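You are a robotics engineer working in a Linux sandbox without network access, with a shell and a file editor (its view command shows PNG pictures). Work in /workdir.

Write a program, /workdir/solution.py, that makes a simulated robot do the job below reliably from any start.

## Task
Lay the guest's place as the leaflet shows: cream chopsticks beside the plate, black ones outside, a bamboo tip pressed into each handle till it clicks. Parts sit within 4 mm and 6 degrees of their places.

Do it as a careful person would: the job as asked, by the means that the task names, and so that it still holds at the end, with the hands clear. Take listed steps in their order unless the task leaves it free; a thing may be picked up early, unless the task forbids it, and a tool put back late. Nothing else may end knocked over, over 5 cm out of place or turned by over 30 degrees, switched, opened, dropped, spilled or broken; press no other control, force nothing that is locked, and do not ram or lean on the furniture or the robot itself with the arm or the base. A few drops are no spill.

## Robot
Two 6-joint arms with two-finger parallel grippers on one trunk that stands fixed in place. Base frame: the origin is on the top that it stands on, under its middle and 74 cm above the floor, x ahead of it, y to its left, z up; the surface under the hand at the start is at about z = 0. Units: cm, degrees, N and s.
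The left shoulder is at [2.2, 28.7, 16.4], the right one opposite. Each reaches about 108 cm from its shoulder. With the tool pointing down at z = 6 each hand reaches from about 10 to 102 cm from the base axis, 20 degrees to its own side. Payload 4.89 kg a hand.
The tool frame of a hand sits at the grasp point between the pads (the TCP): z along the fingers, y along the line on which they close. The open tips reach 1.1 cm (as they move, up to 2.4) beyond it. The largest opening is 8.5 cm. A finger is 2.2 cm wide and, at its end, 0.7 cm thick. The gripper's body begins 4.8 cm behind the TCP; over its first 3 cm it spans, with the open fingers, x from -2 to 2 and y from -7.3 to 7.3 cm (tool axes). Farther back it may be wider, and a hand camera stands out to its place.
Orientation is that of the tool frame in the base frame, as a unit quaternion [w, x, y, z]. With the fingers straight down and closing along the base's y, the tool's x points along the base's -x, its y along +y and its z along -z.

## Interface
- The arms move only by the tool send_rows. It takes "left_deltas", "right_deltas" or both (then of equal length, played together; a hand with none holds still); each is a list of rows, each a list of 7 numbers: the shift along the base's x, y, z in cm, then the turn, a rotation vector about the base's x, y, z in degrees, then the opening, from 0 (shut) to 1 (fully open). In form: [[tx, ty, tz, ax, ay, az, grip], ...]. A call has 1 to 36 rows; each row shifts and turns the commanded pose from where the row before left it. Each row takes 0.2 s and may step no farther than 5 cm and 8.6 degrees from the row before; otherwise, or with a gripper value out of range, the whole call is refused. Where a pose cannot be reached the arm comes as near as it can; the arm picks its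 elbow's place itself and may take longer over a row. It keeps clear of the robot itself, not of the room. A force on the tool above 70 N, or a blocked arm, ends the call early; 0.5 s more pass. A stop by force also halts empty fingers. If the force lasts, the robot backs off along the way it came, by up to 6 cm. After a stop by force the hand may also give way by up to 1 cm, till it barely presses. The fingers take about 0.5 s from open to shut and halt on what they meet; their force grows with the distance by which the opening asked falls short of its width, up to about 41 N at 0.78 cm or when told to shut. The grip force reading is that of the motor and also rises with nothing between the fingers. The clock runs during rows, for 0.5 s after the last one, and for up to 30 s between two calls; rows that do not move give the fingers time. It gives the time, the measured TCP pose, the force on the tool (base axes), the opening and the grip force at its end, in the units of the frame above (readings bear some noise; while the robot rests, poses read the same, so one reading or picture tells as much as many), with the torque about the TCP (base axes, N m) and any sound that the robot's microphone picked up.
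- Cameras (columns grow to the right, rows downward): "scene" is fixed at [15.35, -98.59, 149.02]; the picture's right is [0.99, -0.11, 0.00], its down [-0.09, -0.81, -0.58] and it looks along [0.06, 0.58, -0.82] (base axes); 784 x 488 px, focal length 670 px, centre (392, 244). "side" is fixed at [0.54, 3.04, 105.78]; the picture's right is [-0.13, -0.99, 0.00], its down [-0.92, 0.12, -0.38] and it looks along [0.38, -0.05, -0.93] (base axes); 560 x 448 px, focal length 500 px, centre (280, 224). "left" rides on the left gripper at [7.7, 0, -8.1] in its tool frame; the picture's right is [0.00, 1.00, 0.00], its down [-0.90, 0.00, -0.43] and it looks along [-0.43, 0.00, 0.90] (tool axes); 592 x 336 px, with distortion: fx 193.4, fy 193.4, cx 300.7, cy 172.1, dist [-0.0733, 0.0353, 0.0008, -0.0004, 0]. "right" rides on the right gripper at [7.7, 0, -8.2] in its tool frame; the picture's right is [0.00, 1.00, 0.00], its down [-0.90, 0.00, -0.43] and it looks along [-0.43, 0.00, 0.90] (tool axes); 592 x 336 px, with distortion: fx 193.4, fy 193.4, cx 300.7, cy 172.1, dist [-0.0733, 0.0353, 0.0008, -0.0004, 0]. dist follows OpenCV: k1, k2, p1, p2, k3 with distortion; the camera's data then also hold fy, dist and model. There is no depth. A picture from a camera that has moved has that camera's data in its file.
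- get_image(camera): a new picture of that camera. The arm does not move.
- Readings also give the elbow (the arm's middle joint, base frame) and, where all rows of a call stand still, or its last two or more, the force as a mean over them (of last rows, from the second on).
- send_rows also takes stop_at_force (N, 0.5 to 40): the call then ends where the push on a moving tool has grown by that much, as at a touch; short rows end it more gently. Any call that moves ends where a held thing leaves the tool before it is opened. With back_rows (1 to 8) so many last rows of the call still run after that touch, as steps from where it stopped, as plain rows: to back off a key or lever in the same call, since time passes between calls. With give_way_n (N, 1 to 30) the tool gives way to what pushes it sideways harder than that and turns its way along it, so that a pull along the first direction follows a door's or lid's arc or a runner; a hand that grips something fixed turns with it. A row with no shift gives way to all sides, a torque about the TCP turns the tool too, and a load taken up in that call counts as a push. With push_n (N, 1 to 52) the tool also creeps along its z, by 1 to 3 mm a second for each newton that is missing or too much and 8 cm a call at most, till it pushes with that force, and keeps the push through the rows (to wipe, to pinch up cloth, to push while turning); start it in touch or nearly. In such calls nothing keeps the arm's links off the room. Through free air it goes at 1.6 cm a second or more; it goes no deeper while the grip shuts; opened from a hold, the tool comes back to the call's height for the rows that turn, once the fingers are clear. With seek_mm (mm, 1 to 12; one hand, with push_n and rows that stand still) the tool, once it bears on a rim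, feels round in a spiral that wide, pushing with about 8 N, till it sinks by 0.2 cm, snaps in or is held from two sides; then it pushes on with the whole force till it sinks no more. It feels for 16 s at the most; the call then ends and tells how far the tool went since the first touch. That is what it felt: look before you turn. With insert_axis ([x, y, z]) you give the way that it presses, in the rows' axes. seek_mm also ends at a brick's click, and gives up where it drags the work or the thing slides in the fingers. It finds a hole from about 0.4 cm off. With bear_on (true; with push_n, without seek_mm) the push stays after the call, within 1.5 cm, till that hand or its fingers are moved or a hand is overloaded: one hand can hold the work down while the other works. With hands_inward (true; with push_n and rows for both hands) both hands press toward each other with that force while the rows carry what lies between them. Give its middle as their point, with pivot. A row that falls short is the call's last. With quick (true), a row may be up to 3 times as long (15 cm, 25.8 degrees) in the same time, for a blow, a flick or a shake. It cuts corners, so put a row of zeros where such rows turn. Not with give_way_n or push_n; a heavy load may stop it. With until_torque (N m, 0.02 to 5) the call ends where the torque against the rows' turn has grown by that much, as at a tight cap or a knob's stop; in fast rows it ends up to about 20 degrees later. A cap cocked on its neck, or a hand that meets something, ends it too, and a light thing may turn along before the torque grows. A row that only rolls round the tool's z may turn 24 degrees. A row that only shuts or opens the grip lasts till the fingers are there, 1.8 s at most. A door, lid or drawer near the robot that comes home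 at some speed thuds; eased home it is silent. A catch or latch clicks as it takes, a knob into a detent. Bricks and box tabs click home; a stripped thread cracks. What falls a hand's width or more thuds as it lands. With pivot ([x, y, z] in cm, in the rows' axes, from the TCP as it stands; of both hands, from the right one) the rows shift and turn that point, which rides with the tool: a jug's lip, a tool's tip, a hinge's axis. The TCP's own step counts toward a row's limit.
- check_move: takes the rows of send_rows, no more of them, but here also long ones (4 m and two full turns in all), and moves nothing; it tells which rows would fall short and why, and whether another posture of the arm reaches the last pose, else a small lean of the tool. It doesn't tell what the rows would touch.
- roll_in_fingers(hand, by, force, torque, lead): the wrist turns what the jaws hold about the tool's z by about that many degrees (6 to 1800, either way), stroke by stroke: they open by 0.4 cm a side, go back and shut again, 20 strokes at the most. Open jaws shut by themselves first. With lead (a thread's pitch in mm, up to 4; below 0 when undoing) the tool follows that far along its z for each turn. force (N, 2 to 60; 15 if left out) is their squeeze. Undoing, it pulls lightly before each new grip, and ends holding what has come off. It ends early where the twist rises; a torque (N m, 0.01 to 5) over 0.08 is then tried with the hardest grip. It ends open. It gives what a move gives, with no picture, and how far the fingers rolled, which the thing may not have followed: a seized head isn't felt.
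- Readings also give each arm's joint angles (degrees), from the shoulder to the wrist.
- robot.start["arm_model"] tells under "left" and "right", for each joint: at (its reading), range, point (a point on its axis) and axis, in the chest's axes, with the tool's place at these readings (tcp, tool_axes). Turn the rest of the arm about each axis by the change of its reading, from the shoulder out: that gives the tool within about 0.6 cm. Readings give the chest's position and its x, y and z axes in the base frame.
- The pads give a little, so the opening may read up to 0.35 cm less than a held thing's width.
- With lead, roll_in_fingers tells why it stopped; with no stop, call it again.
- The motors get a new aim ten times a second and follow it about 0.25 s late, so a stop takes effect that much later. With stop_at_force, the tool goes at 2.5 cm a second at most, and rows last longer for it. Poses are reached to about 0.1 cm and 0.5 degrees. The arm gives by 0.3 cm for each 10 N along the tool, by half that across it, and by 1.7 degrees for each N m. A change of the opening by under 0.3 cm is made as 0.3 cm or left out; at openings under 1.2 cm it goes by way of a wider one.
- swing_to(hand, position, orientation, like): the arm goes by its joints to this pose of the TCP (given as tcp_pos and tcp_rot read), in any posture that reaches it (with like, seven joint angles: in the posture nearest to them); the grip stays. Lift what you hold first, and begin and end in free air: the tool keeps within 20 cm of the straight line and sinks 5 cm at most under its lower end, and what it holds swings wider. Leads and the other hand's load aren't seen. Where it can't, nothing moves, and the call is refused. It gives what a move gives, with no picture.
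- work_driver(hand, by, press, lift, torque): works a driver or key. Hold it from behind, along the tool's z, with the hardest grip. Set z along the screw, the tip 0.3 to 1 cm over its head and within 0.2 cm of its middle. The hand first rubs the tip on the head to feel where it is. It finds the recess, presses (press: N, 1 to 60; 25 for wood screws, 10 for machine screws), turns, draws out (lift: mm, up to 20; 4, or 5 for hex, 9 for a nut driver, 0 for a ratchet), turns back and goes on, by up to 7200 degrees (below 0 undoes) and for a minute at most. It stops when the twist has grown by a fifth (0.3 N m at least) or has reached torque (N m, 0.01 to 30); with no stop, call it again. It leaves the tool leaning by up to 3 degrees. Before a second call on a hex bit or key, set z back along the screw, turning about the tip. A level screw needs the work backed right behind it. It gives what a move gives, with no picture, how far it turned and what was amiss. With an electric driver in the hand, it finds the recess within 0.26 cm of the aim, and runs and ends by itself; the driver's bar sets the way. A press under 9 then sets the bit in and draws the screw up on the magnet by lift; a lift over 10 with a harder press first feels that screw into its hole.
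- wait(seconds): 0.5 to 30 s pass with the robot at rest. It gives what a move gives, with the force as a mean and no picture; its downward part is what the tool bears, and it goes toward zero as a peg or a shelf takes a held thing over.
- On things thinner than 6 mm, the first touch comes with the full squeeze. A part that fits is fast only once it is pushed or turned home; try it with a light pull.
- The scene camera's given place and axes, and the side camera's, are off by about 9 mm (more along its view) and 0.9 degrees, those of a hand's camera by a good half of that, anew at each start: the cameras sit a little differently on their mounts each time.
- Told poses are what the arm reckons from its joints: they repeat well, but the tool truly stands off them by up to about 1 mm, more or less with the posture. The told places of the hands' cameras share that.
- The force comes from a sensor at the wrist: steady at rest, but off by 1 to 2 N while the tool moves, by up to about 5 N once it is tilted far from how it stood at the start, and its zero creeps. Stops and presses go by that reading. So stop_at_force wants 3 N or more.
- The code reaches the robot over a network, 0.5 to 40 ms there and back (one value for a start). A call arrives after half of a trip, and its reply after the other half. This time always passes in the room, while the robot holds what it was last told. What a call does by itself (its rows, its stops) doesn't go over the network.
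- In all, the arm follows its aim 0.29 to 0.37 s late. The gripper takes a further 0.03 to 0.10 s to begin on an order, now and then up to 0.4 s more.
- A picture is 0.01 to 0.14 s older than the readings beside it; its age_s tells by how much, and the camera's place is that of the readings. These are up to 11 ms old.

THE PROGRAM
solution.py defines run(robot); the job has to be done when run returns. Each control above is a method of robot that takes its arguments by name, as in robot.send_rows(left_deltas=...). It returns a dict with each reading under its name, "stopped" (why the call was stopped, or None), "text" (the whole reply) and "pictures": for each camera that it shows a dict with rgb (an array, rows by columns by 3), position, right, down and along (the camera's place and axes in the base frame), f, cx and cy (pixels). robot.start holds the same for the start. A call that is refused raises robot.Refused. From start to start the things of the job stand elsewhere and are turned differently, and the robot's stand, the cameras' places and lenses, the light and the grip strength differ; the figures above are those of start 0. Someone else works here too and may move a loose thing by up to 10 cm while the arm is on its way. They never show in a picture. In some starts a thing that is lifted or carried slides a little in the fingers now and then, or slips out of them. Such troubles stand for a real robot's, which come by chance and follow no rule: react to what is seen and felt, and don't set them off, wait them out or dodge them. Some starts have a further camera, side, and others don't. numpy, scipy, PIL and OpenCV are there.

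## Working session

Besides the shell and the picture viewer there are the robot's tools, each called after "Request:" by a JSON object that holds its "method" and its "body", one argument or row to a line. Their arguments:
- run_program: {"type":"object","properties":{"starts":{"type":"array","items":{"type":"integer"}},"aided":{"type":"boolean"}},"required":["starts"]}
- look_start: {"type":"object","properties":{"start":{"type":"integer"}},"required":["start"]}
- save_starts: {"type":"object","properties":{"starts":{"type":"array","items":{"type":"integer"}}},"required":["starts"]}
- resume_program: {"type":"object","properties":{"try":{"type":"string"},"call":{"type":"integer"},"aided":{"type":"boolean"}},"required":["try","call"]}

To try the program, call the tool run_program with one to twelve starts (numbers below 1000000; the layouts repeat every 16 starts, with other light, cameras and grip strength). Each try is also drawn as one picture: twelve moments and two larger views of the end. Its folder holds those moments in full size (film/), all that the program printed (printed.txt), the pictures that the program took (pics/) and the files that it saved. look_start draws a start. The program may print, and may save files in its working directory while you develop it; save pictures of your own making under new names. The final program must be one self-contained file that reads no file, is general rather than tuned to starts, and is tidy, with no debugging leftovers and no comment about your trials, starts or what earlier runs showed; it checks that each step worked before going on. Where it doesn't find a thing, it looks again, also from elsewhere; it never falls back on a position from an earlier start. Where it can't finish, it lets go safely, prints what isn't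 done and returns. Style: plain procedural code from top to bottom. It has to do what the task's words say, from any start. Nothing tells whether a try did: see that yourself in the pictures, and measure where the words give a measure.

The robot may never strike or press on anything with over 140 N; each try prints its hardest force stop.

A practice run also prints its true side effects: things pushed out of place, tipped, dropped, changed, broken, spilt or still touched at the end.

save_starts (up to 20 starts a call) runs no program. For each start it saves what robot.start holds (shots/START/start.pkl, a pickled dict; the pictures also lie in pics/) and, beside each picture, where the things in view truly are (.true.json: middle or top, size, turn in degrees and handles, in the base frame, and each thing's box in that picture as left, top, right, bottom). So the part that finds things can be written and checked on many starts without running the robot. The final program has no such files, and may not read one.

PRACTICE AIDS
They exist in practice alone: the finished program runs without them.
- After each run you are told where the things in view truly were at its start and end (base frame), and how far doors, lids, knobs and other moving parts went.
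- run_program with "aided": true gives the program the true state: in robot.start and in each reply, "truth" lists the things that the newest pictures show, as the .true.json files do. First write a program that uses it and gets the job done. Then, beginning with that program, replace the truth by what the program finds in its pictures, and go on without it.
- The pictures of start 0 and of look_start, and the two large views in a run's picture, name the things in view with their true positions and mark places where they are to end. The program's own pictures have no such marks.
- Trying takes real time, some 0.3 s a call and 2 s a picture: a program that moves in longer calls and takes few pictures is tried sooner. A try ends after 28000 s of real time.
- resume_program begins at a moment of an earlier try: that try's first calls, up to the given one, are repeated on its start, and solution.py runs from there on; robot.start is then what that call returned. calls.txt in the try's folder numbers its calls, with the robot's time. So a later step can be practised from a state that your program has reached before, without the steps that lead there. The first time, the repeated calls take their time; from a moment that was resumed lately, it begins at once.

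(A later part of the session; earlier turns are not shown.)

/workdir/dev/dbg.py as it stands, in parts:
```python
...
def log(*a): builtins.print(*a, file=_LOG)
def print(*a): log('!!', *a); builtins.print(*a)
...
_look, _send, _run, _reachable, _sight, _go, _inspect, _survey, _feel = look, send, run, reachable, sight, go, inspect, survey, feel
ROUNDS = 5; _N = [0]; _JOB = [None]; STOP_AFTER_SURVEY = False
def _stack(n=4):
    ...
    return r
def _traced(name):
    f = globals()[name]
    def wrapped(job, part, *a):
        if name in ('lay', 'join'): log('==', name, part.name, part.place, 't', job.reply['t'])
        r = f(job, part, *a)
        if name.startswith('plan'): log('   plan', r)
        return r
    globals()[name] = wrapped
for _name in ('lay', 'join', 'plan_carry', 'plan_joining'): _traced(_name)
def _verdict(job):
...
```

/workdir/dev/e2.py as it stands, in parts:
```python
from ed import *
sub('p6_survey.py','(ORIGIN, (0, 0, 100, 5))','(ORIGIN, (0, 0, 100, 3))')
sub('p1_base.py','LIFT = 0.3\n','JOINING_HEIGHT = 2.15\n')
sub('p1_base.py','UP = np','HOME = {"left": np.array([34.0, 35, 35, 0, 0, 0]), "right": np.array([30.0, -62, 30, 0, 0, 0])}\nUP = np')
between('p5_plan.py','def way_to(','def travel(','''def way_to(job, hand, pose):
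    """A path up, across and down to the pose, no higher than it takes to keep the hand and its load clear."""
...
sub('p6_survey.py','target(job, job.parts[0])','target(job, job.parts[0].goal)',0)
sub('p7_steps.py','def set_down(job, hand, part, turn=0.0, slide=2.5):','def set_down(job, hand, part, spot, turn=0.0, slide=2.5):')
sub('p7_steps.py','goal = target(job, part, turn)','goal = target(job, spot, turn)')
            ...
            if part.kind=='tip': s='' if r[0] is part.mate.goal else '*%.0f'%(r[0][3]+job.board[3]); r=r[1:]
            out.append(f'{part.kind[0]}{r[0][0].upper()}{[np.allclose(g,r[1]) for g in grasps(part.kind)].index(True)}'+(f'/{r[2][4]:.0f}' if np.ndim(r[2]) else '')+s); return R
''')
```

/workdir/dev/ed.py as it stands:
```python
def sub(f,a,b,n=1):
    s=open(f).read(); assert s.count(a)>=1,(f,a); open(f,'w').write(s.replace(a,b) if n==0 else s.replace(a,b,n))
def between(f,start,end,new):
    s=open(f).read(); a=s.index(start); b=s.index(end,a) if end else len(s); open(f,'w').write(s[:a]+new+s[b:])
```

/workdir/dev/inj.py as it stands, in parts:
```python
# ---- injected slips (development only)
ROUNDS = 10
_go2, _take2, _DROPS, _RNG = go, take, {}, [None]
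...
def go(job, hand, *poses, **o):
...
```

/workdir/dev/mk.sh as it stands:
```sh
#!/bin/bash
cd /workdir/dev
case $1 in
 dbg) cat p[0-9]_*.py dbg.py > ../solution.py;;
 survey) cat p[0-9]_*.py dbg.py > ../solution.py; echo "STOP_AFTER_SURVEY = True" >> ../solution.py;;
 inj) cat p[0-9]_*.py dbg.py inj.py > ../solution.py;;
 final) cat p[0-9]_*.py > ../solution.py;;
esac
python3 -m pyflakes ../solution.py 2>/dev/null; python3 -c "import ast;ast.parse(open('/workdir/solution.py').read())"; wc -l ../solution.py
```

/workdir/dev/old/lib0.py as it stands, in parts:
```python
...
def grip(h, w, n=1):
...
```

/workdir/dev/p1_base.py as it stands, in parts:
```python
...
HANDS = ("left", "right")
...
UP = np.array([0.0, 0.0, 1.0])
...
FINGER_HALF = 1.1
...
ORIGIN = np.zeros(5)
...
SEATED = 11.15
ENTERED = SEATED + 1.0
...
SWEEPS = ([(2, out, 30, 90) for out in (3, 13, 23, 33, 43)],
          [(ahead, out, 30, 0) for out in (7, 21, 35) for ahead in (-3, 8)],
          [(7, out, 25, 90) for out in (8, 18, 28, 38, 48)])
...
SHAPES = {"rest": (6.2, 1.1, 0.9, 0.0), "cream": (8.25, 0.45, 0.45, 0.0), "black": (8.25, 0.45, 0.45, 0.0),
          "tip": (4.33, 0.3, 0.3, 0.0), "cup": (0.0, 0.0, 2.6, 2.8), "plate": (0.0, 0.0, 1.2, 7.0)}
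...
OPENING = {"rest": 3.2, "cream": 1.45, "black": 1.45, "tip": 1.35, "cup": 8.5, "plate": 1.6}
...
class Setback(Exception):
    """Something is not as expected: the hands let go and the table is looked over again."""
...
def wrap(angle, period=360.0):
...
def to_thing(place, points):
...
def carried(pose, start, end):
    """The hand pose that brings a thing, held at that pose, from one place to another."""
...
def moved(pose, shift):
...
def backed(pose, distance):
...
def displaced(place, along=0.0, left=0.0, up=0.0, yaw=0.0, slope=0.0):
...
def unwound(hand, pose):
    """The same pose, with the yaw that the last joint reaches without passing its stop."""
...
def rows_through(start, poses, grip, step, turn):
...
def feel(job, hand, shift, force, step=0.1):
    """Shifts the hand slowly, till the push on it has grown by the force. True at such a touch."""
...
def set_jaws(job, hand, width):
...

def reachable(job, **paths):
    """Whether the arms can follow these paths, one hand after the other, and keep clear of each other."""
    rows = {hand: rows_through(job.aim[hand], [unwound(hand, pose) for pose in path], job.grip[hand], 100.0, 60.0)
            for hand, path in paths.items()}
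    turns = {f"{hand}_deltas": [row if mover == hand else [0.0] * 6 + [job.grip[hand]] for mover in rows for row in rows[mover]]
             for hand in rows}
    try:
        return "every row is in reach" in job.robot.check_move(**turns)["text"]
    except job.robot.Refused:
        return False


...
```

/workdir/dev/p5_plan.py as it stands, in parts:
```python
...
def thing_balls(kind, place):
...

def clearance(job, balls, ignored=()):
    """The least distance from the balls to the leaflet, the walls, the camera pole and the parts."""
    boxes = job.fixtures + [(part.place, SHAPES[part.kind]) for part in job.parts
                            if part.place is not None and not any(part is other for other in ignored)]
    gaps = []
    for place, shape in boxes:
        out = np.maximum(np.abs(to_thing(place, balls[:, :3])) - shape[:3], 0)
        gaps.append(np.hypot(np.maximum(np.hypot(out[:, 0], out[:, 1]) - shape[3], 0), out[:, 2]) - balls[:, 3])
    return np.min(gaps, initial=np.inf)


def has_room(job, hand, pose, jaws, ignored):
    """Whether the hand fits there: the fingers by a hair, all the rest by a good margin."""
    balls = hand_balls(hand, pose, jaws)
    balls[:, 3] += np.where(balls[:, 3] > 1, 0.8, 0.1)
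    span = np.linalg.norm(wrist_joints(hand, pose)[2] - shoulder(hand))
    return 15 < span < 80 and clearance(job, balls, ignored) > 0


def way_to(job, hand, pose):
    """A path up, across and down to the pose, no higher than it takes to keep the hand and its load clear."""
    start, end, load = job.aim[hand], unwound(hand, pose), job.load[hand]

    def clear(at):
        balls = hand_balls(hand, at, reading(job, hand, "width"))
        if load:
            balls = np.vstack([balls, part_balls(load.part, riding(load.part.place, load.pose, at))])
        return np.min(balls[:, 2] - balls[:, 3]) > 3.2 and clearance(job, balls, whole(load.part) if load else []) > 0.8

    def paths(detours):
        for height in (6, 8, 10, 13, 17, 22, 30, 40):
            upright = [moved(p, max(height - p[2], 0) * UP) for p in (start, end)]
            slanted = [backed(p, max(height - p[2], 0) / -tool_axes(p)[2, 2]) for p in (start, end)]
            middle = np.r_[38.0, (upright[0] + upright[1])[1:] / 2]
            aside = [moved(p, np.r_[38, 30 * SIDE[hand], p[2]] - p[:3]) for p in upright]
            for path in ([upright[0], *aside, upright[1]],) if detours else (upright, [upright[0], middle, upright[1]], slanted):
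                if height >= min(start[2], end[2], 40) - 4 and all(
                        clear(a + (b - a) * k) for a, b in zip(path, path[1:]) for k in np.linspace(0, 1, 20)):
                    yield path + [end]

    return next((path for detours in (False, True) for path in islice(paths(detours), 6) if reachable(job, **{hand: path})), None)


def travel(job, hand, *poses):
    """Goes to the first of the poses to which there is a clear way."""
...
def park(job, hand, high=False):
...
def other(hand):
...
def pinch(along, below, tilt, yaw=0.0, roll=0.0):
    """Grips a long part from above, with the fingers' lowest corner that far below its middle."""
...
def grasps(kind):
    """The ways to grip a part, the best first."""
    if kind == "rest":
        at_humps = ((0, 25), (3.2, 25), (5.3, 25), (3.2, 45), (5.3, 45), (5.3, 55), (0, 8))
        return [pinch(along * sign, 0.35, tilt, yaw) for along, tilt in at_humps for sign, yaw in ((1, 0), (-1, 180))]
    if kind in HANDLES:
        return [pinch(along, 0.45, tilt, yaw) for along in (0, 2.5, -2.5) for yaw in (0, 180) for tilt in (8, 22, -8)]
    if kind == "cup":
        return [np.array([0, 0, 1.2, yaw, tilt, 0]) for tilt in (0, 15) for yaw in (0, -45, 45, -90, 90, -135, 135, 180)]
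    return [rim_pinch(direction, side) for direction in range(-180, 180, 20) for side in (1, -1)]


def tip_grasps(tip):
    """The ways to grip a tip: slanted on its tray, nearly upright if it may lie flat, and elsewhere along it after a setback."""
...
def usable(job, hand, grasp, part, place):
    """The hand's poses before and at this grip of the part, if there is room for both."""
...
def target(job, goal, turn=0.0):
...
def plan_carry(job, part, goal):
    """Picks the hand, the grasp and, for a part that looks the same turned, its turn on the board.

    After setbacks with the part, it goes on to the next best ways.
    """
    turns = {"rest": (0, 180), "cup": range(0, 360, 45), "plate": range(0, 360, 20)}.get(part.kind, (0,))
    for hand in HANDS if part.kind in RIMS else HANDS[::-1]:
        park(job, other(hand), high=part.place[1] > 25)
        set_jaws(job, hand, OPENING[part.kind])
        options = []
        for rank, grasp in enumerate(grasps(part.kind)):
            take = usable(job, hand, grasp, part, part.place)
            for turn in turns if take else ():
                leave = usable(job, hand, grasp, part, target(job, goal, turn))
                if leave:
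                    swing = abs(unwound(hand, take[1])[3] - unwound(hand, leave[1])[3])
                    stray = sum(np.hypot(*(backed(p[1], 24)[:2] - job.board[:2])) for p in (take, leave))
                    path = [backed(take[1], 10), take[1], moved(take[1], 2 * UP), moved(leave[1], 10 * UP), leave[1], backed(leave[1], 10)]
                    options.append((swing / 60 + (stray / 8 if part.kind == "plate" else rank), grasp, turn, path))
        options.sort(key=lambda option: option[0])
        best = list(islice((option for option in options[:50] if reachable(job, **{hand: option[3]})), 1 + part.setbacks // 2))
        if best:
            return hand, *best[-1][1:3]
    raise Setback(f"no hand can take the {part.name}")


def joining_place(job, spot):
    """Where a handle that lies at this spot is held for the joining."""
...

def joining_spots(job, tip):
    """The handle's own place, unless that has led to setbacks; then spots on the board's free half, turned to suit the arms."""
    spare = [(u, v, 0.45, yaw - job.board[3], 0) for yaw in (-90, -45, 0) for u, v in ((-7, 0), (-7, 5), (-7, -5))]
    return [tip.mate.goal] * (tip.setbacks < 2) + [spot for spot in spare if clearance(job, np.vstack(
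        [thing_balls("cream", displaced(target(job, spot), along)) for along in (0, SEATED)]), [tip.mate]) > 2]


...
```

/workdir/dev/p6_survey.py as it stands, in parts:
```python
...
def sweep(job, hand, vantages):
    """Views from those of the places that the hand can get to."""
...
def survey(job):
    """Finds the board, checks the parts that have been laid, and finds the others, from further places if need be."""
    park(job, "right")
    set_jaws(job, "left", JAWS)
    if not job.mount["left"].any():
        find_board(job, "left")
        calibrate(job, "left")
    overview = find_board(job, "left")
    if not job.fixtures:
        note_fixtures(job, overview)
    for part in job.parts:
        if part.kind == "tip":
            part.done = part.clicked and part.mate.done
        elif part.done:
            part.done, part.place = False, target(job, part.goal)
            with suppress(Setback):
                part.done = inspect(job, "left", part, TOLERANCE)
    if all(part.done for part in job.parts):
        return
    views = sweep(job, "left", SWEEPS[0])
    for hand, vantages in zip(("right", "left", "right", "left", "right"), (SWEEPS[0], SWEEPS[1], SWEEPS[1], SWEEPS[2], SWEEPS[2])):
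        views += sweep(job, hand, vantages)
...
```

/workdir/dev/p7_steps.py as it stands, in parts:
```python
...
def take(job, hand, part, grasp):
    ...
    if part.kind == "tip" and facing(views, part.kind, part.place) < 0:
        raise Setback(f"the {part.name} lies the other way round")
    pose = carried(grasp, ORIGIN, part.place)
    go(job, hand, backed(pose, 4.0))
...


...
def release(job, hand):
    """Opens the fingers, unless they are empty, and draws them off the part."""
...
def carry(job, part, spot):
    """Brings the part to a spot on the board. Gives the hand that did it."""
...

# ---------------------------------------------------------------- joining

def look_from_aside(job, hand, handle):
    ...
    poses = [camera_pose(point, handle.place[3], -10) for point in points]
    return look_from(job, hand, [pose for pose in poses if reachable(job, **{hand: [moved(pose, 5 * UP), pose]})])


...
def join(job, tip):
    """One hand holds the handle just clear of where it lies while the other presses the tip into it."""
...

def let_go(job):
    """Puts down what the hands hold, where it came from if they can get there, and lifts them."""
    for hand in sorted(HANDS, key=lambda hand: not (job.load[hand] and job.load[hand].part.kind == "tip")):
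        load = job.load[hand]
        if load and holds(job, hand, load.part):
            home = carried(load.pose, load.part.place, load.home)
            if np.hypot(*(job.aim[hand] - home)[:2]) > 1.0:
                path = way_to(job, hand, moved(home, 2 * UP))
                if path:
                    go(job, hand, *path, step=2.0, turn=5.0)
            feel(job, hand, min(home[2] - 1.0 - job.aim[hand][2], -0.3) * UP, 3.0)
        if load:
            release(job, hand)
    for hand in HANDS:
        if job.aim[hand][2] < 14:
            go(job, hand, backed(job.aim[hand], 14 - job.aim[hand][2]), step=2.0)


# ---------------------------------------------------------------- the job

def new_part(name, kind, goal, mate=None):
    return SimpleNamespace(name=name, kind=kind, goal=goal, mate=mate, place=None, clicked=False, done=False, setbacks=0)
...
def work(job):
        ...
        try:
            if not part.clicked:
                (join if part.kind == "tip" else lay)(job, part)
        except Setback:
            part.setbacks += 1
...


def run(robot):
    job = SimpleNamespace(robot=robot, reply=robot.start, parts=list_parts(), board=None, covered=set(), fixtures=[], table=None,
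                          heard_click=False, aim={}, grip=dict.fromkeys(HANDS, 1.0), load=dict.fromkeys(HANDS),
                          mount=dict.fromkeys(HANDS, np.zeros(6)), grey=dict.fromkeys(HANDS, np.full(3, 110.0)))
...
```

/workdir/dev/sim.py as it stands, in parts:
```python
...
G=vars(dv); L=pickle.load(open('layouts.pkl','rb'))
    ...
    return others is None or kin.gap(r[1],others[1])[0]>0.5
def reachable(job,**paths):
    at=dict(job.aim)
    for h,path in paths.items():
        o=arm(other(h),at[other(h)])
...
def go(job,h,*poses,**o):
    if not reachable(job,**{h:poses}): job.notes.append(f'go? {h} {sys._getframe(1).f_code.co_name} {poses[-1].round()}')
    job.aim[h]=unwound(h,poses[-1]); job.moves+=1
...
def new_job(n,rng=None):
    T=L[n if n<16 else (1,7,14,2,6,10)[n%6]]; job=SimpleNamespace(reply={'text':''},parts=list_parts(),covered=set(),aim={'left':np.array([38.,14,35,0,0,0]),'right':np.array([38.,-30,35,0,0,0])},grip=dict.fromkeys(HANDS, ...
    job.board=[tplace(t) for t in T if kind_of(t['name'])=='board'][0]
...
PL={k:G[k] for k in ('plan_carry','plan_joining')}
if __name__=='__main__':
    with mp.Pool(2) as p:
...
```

```bash
cd /workdir/dev; mkdir -p bak; cp p[0-9]_*.py dbg.py sim.py inj.py bak/; cat > e40.py <<'E'
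from ed import *
between('p1_base.py','def reachable(job, **paths):','    except job.robot.Refused:\n        return False','''def reachable(job, *legs):
    """Whether the arms can follow these legs (each a hand and its path) one after the other, and keep clear of each other."""
    at, rows = dict(job.aim), {hand: [] for hand, _ in legs}
    for mover, path in legs:
        path = [unwound(mover, pose) for pose in path]
        steps = rows_through(at[mover], path, job.grip[mover], 100.0, 60.0)
        at[mover] = path[-1]
        for hand in rows:
            rows[hand] += steps if hand == mover else [[0.0] * 6 + [job.grip[hand]]] * len(steps)
    try:
        return "every row is in reach" in job.robot.check_move(**{f"{hand}_deltas": rows[hand] for hand in rows})["text"]
''')
sub('p1_base.py','ROUNDS = 10','ROUNDS = 14')
between('p5_plan.py','def clearance(job','def has_room','''def gap_to(balls, place, shape):
    out = np.maximum(np.abs(to_thing(place, balls[:, :3])) - shape[:3], 0)
    return np.min(np.hypot(np.maximum(np.hypot(out[:, 0], out[:, 1]) - shape[3], 0), out[:, 2]) - balls[:, 3])


def clearance(job, balls, ignored=()):
    """The least distance from the balls to the leaflet, the walls, the camera pole and the parts."""
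    boxes = job.fixtures + [(part.place, SHAPES[part.kind]) for part in job.parts
                            if part.place is not None and not any(part is other for other in ignored)]
    return min((gap_to(balls, *box) for box in boxes), default=np.inf)


''')
sub('p5_plan.py','reachable(job, **{hand: path})','reachable(job, (hand, path))')
sub('p5_plan.py','reachable(job, **{hand: option[3]})','reachable(job, (hand, option[3]))')
sub('p5_plan.py','(5.3, 55), (0, 8))','(5.3, 55), (0, 8), (5.3, 10))')
between('p5_plan.py','def joining_spots',None,'''def spare_spots(job, part):
    """Spots on the board's free half, turned to suit the arms, that have room for the part, and for a handle's tip."""
    spots = [(-7, v, SHAPES[part.kind][2], yaw - job.board[3], 0) for yaw in (-90, -45, 0) for v in (0, 5, -7.5)]
    spans = (0, SEATED) if part.mate else (0,)
    return [spot for spot in spots if all(
        clearance(job, thing_balls(part.kind, displaced(target(job, spot), along)), [part]) > 2 for along in spans)]


def plan_joining(job, tip):
    """Picks the spot for the joining, the hand that brings the tip, its grasp, its pose for the push on the tip's point,
    and the other hand's hold on the handle. The spot is the handle's own place, unless that keeps leading to setbacks."""
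    handle = tip.mate
    holds = [pinch(-2.5, 0.45, -8), pinch(-2.5, 0.55, -20), pinch(-2.5, 0.55, 22, 180), pinch(-4.5, 0.55, -25)]
    for spot in [handle.goal] * (tip.setbacks < 3) + spare_spots(job, handle):
        place = joining_place(job, spot)
        for hand in HANDS if 35 < wrap(place[3]) < 170 else HANDS[::-1]:
            helper = other(hand)
            park(job, helper)
            set_jaws(job, hand, OPENING["tip"])
            set_jaws(job, helper, OPENING[handle.kind])
            for grasp in tip_grasps(tip):
                push = pinch(SHAPES["tip"][0] + FINGER_HALF + 0.6, 1.1, 0, 0, grasp[5])
                take, wait, leave = (usable(job, hand, grasp, tip, at) for at in
                                     (tip.place, displaced(place, SEATED + 3.6), displaced(place, SEATED)))
                behind = usable(job, hand, push, tip, displaced(place, ENTERED))
                if not (take and wait and leave and behind and reachable(job, (hand, [moved(take[0], 8 * UP), take[1]]))):
                    continue
                pressed = carried(push, ORIGIN, displaced(place, SEATED - 1.2))
                for hold in holds:
                    keep = usable(job, helper, hold, handle, target(job, spot))
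                    if keep and reachable(job, (hand, [moved(wait[1], 8 * UP), wait[1]]),
                                          (helper, [moved(keep[1], 8 * UP), keep[1], carried(hold, ORIGIN, place)]),
                                          (hand, [leave[1], behind[1], pressed, backed(pressed, 5.5)]),
                                          (helper, [keep[1], backed(keep[1], 8)])):
                        return spot, hand, grasp, push, hold
    raise Setback(f"the hands cannot bring the {tip.name} to its handle")
''')
sub('p7_steps.py','reachable(job, **{hand: [moved(pose, 5 * UP), pose]})','reachable(job, (hand, [moved(pose, 5 * UP), pose]))')
sub('p7_steps.py','''< 0:
        raise Setback(f"the {part.name} lies the other way round")''','''< 0:
        job.close_ups = views
        raise Setback(f"the {part.name} lies the other way round")''')
sub('p6_survey.py','''    views = sweep(job, "left", SWEEPS[0])
''','''    views, job.close_ups = job.close_ups + sweep(job, "left", SWEEPS[0]), []
''')
sub('p7_steps.py','''# ---------------------------------------------------------------- joining
''','''def make_room(job, part):
    """Puts the loose parts that crowd this one on the board's free half, till it is their turn."""
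    for near in job.parts:
        shape = SHAPES[near.kind]
        loose = not (near is part or near.done or near.kind == "tip")
        if loose and gap_to(thing_balls(part.kind, part.place), near.place, shape) < 2.5 * shape[2]:
            for spot in sorted(spare_spots(job, near), key=lambda spot: spot[1])[:1]:
                carry(job, near, spot)


# ---------------------------------------------------------------- joining
''')
between('p7_steps.py','def let_go(job):','# ---------------------------------------------------------------- the job','''def let_go(job):
    """Puts down what the hands hold, where it came from if they can get there, and takes them out of the way."""
    for hand in sorted(HANDS, key=lambda hand: not (job.load[hand] and job.load[hand].part.kind == "tip")):
        load = job.load[hand]
        if load and holds(job, hand, load.part):
            home = carried(load.pose, load.part.place, load.home)
            if np.hypot(*(job.aim[hand] - home)[:2]) > 1.0:
                with suppress(Setback):
                    travel(job, hand, moved(home, 2 * UP))
            feel(job, hand, min(home[2] - 1.0 - job.aim[hand][2], -0.3) * UP, 3.0)
        if load:
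            with suppress(Setback):
                release(job, hand)
    for hand in 2 * HANDS:  # one arm may have to wait for the other
        with suppress(Setback):
            if job.aim[hand][2] < 14:
                go(job, hand, backed(job.aim[hand], 14 - job.aim[hand][2]), step=2.0)
            park(job, hand)


''')
sub('p7_steps.py','''        try:
            if not part.clicked:
''','''        try:
            if part.setbacks > 1:
                make_room(job, part)
            if not part.clicked:
''')
sub('p7_steps.py','''    try:
        let_go(job)
        for hand in HANDS:
            park(job, hand)
    except Setback as setback:
        print(f"Setback: {setback}.")
''','''    let_go(job)
''')
sub('p7_steps.py','''table=None,
                          heard_click=False, aim={}, grip=dict.fromkeys(HANDS, 1.0), load=dict.fromkeys(HANDS),''','''table=None,
                          close_ups=[], heard_click=False, aim={}, grip=dict.fromkeys(HANDS, 1.0), load=dict.fromkeys(HANDS),''')
between('dbg.py','def reachable(job, **paths):','def _traced','''def reachable(job, *legs):
    r = _reachable(job, *legs)
    if not r: log('   unreach', _stack(2), [(h, np.round(p[-1])) for h, p in legs], job.robot.last['check_move']['text'].replace('\\n', ' ')[:110])
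    return r
''')
sub('dbg.py',"if name in ('lay', 'join')","if name in ('lay', 'join', 'make_room')")
sub('dbg.py',"('lay', 'join', 'plan_carry'","('lay', 'join', 'make_room', 'plan_carry'")
sub('dbg.py','ROUNDS = 5;','ROUNDS = 7;')
sub('sim.py','def reachable(job,**paths):','def reachable(job,*legs):')
sub('sim.py','for h,path in paths.items():','for h,path in legs:')
sub('sim.py','reachable(job,**{h:poses})','reachable(job,(h,poses))')
sub('sim.py','cleared=set())','close_ups=[])')
E
python3 e40.py; grep -n "reachable(" p*.py | cut -c1-150; cat dv.py | head -20; time python3 sim.py
```

```text
p1_base.py:243:def reachable(job, *legs):
p5_plan.py:74:    return next((path for detours in (False, True) for path in islice(paths(detours), 6) if reachable(job, (hand, path))), None)
p5_plan.py:169:        best = list(islice((option for option in options[:50] if reachable(job, (hand, option[3]))), 1 + part.setbacks // 2))
p5_plan.py:206:                if not (take and wait and leave and behind and reachable(job, (hand, [moved(take[0], 8 * UP), take[1]]))):
p5_plan.py:211:                    if keep and reachable(job, (hand, [moved(wait[1], 8 * UP), wait[1]]),
p7_steps.py:120:    return look_from(job, hand, [pose for pose in poses if reachable(job, (hand, [moved(pose, 5 * UP), pose]))])
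probe1.py:19:                row.append(''.join('Y' if _reachable(job, right=[q, x]) else '-' for x in (p, backed(p, 4.5), moved(p, 3 * UP))))
import pickle, glob, sys, os, time
import numpy as np, cv2
from types import SimpleNamespace
_src=''.join(open(f).read() for f in sorted(glob.glob('/workdir/dev/p[0-9]_*.py')))
exec(compile(_src,'sol','exec'),globals())
np.set_printoptions(precision=2, suppress=True, linewidth=170)
def rdir(r): return glob.glob(f'/workdir/runs/{int(r):03d}_*')[0]
def V(r,i):
    d=pickle.load(open(f'{rdir(r)}/v{i:03d}.pkl','rb')); v=SimpleNamespace(**d); v.rgb=v.rgb.astype(np.float32); v.mounts=d['mount']; v.mount=d['mount'][v.hand]; v.tag=f'{r}/{i}'
    return mounted(v,v.mount)
def nviews(r): return len(glob.glob(rdir(r)+'/v*.pkl'))
def save(n,im): cv2.imwrite(f'/workdir/view/{n}.png',np.ascontiguousarray(np.clip(im,0,255).astype(np.uint8)[...,::-1]) if im.ndim==3 else np.clip(im,0,255).astype(np.uint8))
def draw(v,P=None,scale=2,crop=None,px=None,text=None,gain=1):
    im=cv2.resize(np.clip(v.rgb*gain,0,255).astype(np.uint8),None,fx=scale,fy=scale,interpolation=cv2.INTER_CUBIC)
    for Q,c in ((None if P is None else project(v,np.asarray(P,float)),(0,255,255)),(px,(255,0,255))):
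        if Q is not None:
            for p in Q.reshape(-1,2): cv2.circle(im,tuple(int(round(((a+.5)*scale-.5)*8)) for a in p),8,c,-1,cv2.LINE_AA,3)
    if crop: im=im[int(crop[1]*scale):int((crop[1]+crop[3])*scale),int(crop[0]*scale):int((crop[0]+crop[2])*scale)]
    im=np.ascontiguousarray(im[::-1,::-1]); cv2.putText(im,text or v.tag,(4,14),0,0.5,(0,255,255),1)
    return im
0 h4: rR0 cR0 cR0 bR0 bR0 tR0/-8 tR0/-8 tR0/-8 tR0/-8 cL0 pL16 []
1 h77: rR0 cR0 cR0 bR0 bR0 tL0/-8 tL0/-8 tL2/-8 tL2/-8 cL0 pL17 []
2 h0: rR0 cR0 cR0 bR0 bR0 tR0/-8 tR0/-8 tR0/-8 tR0/-8 cL0 pL18 []
3 h-1: rR0 cR0 cR0 bR0 bR0 tR0/-8 tR0/-8 tR0/-8 tR0/-8 cL0 pL16 []
4 h-2: rR0 cR0 cR0 bR0 bR0 tR0/-8 tR0/-8 tR0/-8 tR0/-8 cL0 pL18 []
5 h-1: rR0 cR0 cR0 bR0 bR0 tR0/-8 tR0/-8 tR0/-8 tR0/-8 cL0 pL18 []
6 h-4: rR0 cR0 cR0 bR0 bR0 tR0/-8 tR0/-8 tR0/-8 tR0/-8 cL0 pL18 []
7 h-101: rR0 cR0 cR0 bR0 bR0 tR0/-8 tR0/-8 tR0/-8 tR2/-8 cL0 pL16 []
8 h2: rR0 cR0 cR0 bR0 bR0 tR0/-8 tR0/-8 tR0/-8 tR0/-8 cL0 pL16 []
9 h0: rR0 cR0 cR0 bR0 bR0 tR0/-8 tR0/-8 tR0/-8 tR0/-8 cL10 pL16 []
10 h-5: rR0 cR0 cR0 bR0 bR0 tR0/-8 tR0/-8 tR0/-8 tR0/-8 cL0 pL18 []
11 h1: rR0 cR0 cR0 bR0 bR0 tR0/-8 tR0/-8 tR0/-8 tR0/-8 cL0 pL16 []
12 h0: rR0 cR0 cR0 bR0 bR0 tR0/-8 tR0/-8 tR0/-8 tR0/-8 cL8 pL18 []
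13 h0: rR0 cR0 cR0 bR0 bR0 tR0/-8 tR0/-8 tR0/-8 tR0/-8 cL0 pL19 []
14 h176: rR0 cR0 cR0 bR0 bR0 tR2/-8 tR1/-8 tR1/-8 tR3/-8 cL0 pL17 []
15 h2: rR0 cR0 cR0 bR0 bR0 tR0/-8 tR0/-8 tR0/-8 tR0/-8 cL0 pL18 []
real	0m58.826s
user	1m55.854s
sys	0m0.126s
```

```bash
cd /workdir/dev; time python3 sim.py $(seq 16 51) | cut -c1-200 | awk '{ if ($0 ~ /FAIL|go\?|\*/) print; else n++ } END {print n, "clean"}'; grep -n "stock\|board \[" ../runs/028_start12/log.txt | cut -c1-150 | sed -n '1,2p;11,14p;23,24p'
```

```text
18 h-144: rR0 cR0 cR0 bR0 bR0 tR0/-8 tR0/-8 tR2/-8 tR0/-8*-90 bR3 bR3 cL0 pL17 []
30 h-60: rR0 cR0 cR0 bR0 bR0 tR0/-8 tR0/-8 tR0/-8 tR0/-8*-90 bR0 bR0 cL0 pL16 []
38 h-124: rR0 cR0 cR0 bR0 bR0 tR0/-8 tR0/-8 tR2/-8 tR0/-8*-90 bR3 bR3 cL0 pL16 []
45 h135: rR0 cR0 cR0 bR0 bR0 tL3/-8 tL3/-8 tL3/-8 tR0/-8*-90 bR0 bR0 cL0 pL17 []
32 clean
31:   board [ 32.09   3.43   1.   -90.44   0.  ] mount {'left': array([-0.32,  0.11, -0.28, -0.08, -0.04,  0.27]), 'right': array([-0.24, -0.28, -0.06
32:   stock chopstick rest [19.75 43.74  1.4  88.85  0.  ] False [-0.04 -0.05  0.   -0.15  0.  ]
41:   stock cup [24.34 32.64  3.1  -2.25  0.  ] False [-0.06  0.04  0.    0.  ]
42:   stock plate [36.74 40.21  1.7  -3.91  0.  ] False [-0.06  0.01  0.    0.  ]
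74:   board [ 32.23   3.28   1.   -90.54   0.  ] mount {'left': array([-0.32,  0.11, -0.28, -0.08, -0.04,  0.27]), 'right': array([-0.24, -0.28, -0.06
75:   stock chopstick rest [18.75 43.97  1.4  81.04  0.  ] False [-0.06 -0.06  0.    0.04  0.  ]
84:   stock cup [26.03 38.84  3.1  -1.71  0.  ] False [-0.07  0.04  0.    0.  ]
85:   stock plate [36.77 40.21  1.7  -3.91  0.  ] False [-0.03  0.01  0.    0.  ]
real	2m23.317s
user	4m42.927s
sys	0m0.120s
```

```bash
cd /workdir/dev; cat > t41.py <<'E'
from sim import *
import sim
def go12(args):
    n,rest,cup,plate=args
    job=new_job(n); P=job.parts
    if rest is not None: P[0].place=np.array(rest,float)
    if cup is not None: P[9].place[:2]=cup
    if plate is not None: P[10].place[:2]=plate
    out=[]
    G['survey']=lambda job:None
    def pc(job,part,goal,f=PL['plan_carry']):
        r=f(job,part,goal); out.append(f'{part.kind[0]}{r[0][0].upper()}{[np.allclose(g,r[1]) for g in grasps(part.kind)].index(True)}'+('' if goal is part.goal else '*')); return r
    G['plan_carry']=pc
    for _ in range(6):
        try:
            if G['work'](job): break
        except Setback as e: out.append(f'[{e}]')
    return ' '.join(out)+str(job.notes[:2])+str([p.done for p in P].count(True))
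if __name__=='__main__':
    cases=[(12,[18.75,43.97,1.4,81,0],(26.03,38.84),None),(12,[19.75,43.74,1.4,88.85,0],(24.5,41),None),(12,[19.75,43.74,1.4,88.85,0],(24.34,32.64),(28.8,44)),(12,None,(27,36),(36.7,40.2))]
    with mp.Pool(2) as p:
        for r in p.imap(go12,cases): print(r)
E
python3 t41.py
```

```text
rR5 cR0 cR0 bR0 bR0 cL12 pL18[]11
rR5 cR0 cR0 bR0 bR0 cL10 pL18[]11
rR3 cR0 cR0 bR0 bR0 cL8 pL20[]11
rR0 cR0 cR0 bR0 bR0 cL12 pL18[]11
```

```bash
cd /workdir/dev; sed -i 's/    out=\[\]/    out=[]; P[0].setbacks=2 if rest is not None else 0; P[9].setbacks=2*(rest is None)/' t41.py; python3 t41.py
```

```text
cL12* rR7 cR0 cR0 bR0 bR0 cL0 pL18[]11
cL12* rR3 cR0 cR0 bR0 bR0 cL0 pL18[]11
cL8* pL18* rR3 cR0 cR0 bR0 bR0 [no hand can take the cup] [no hand can take the cup] pL0* [no hand can take the cup] pL1* [no hand can take the cup] pL0* [no hand can take the cup] pL1* [no hand can take the cup][]9
rR0 cR0 cR0 bR0 bR0 pL18* cL8 pL19[]11
```

```bash
cd /workdir/dev; python3 - <<'E'
from ed import *
sub('p7_steps.py','key=lambda spot: spot[1])[:1]','key=lambda spot: abs(spot[1] - near.goal[1]))[:1]')
E
sed -i "s/    G\['plan_carry'\]=pc/    G['plan_carry']=pc/" t41.py; python3 t41.py
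```

```text
cL12* rR7 cR0 cR0 bR0 bR0 cL0 pL18[]11
cL12* rR3 cR0 cR0 bR0 bR0 cL0 pL18[]11
cL8* pL20* rR3 cR0 cR0 bR0 bR0 cL1 pL31[]11
rR0 cR0 cR0 bR0 bR0 pL18* cL8 pL19[]11
```

```bash
cd /workdir/dev; ./mk.sh dbg
```

```text
1399 ../solution.py
```

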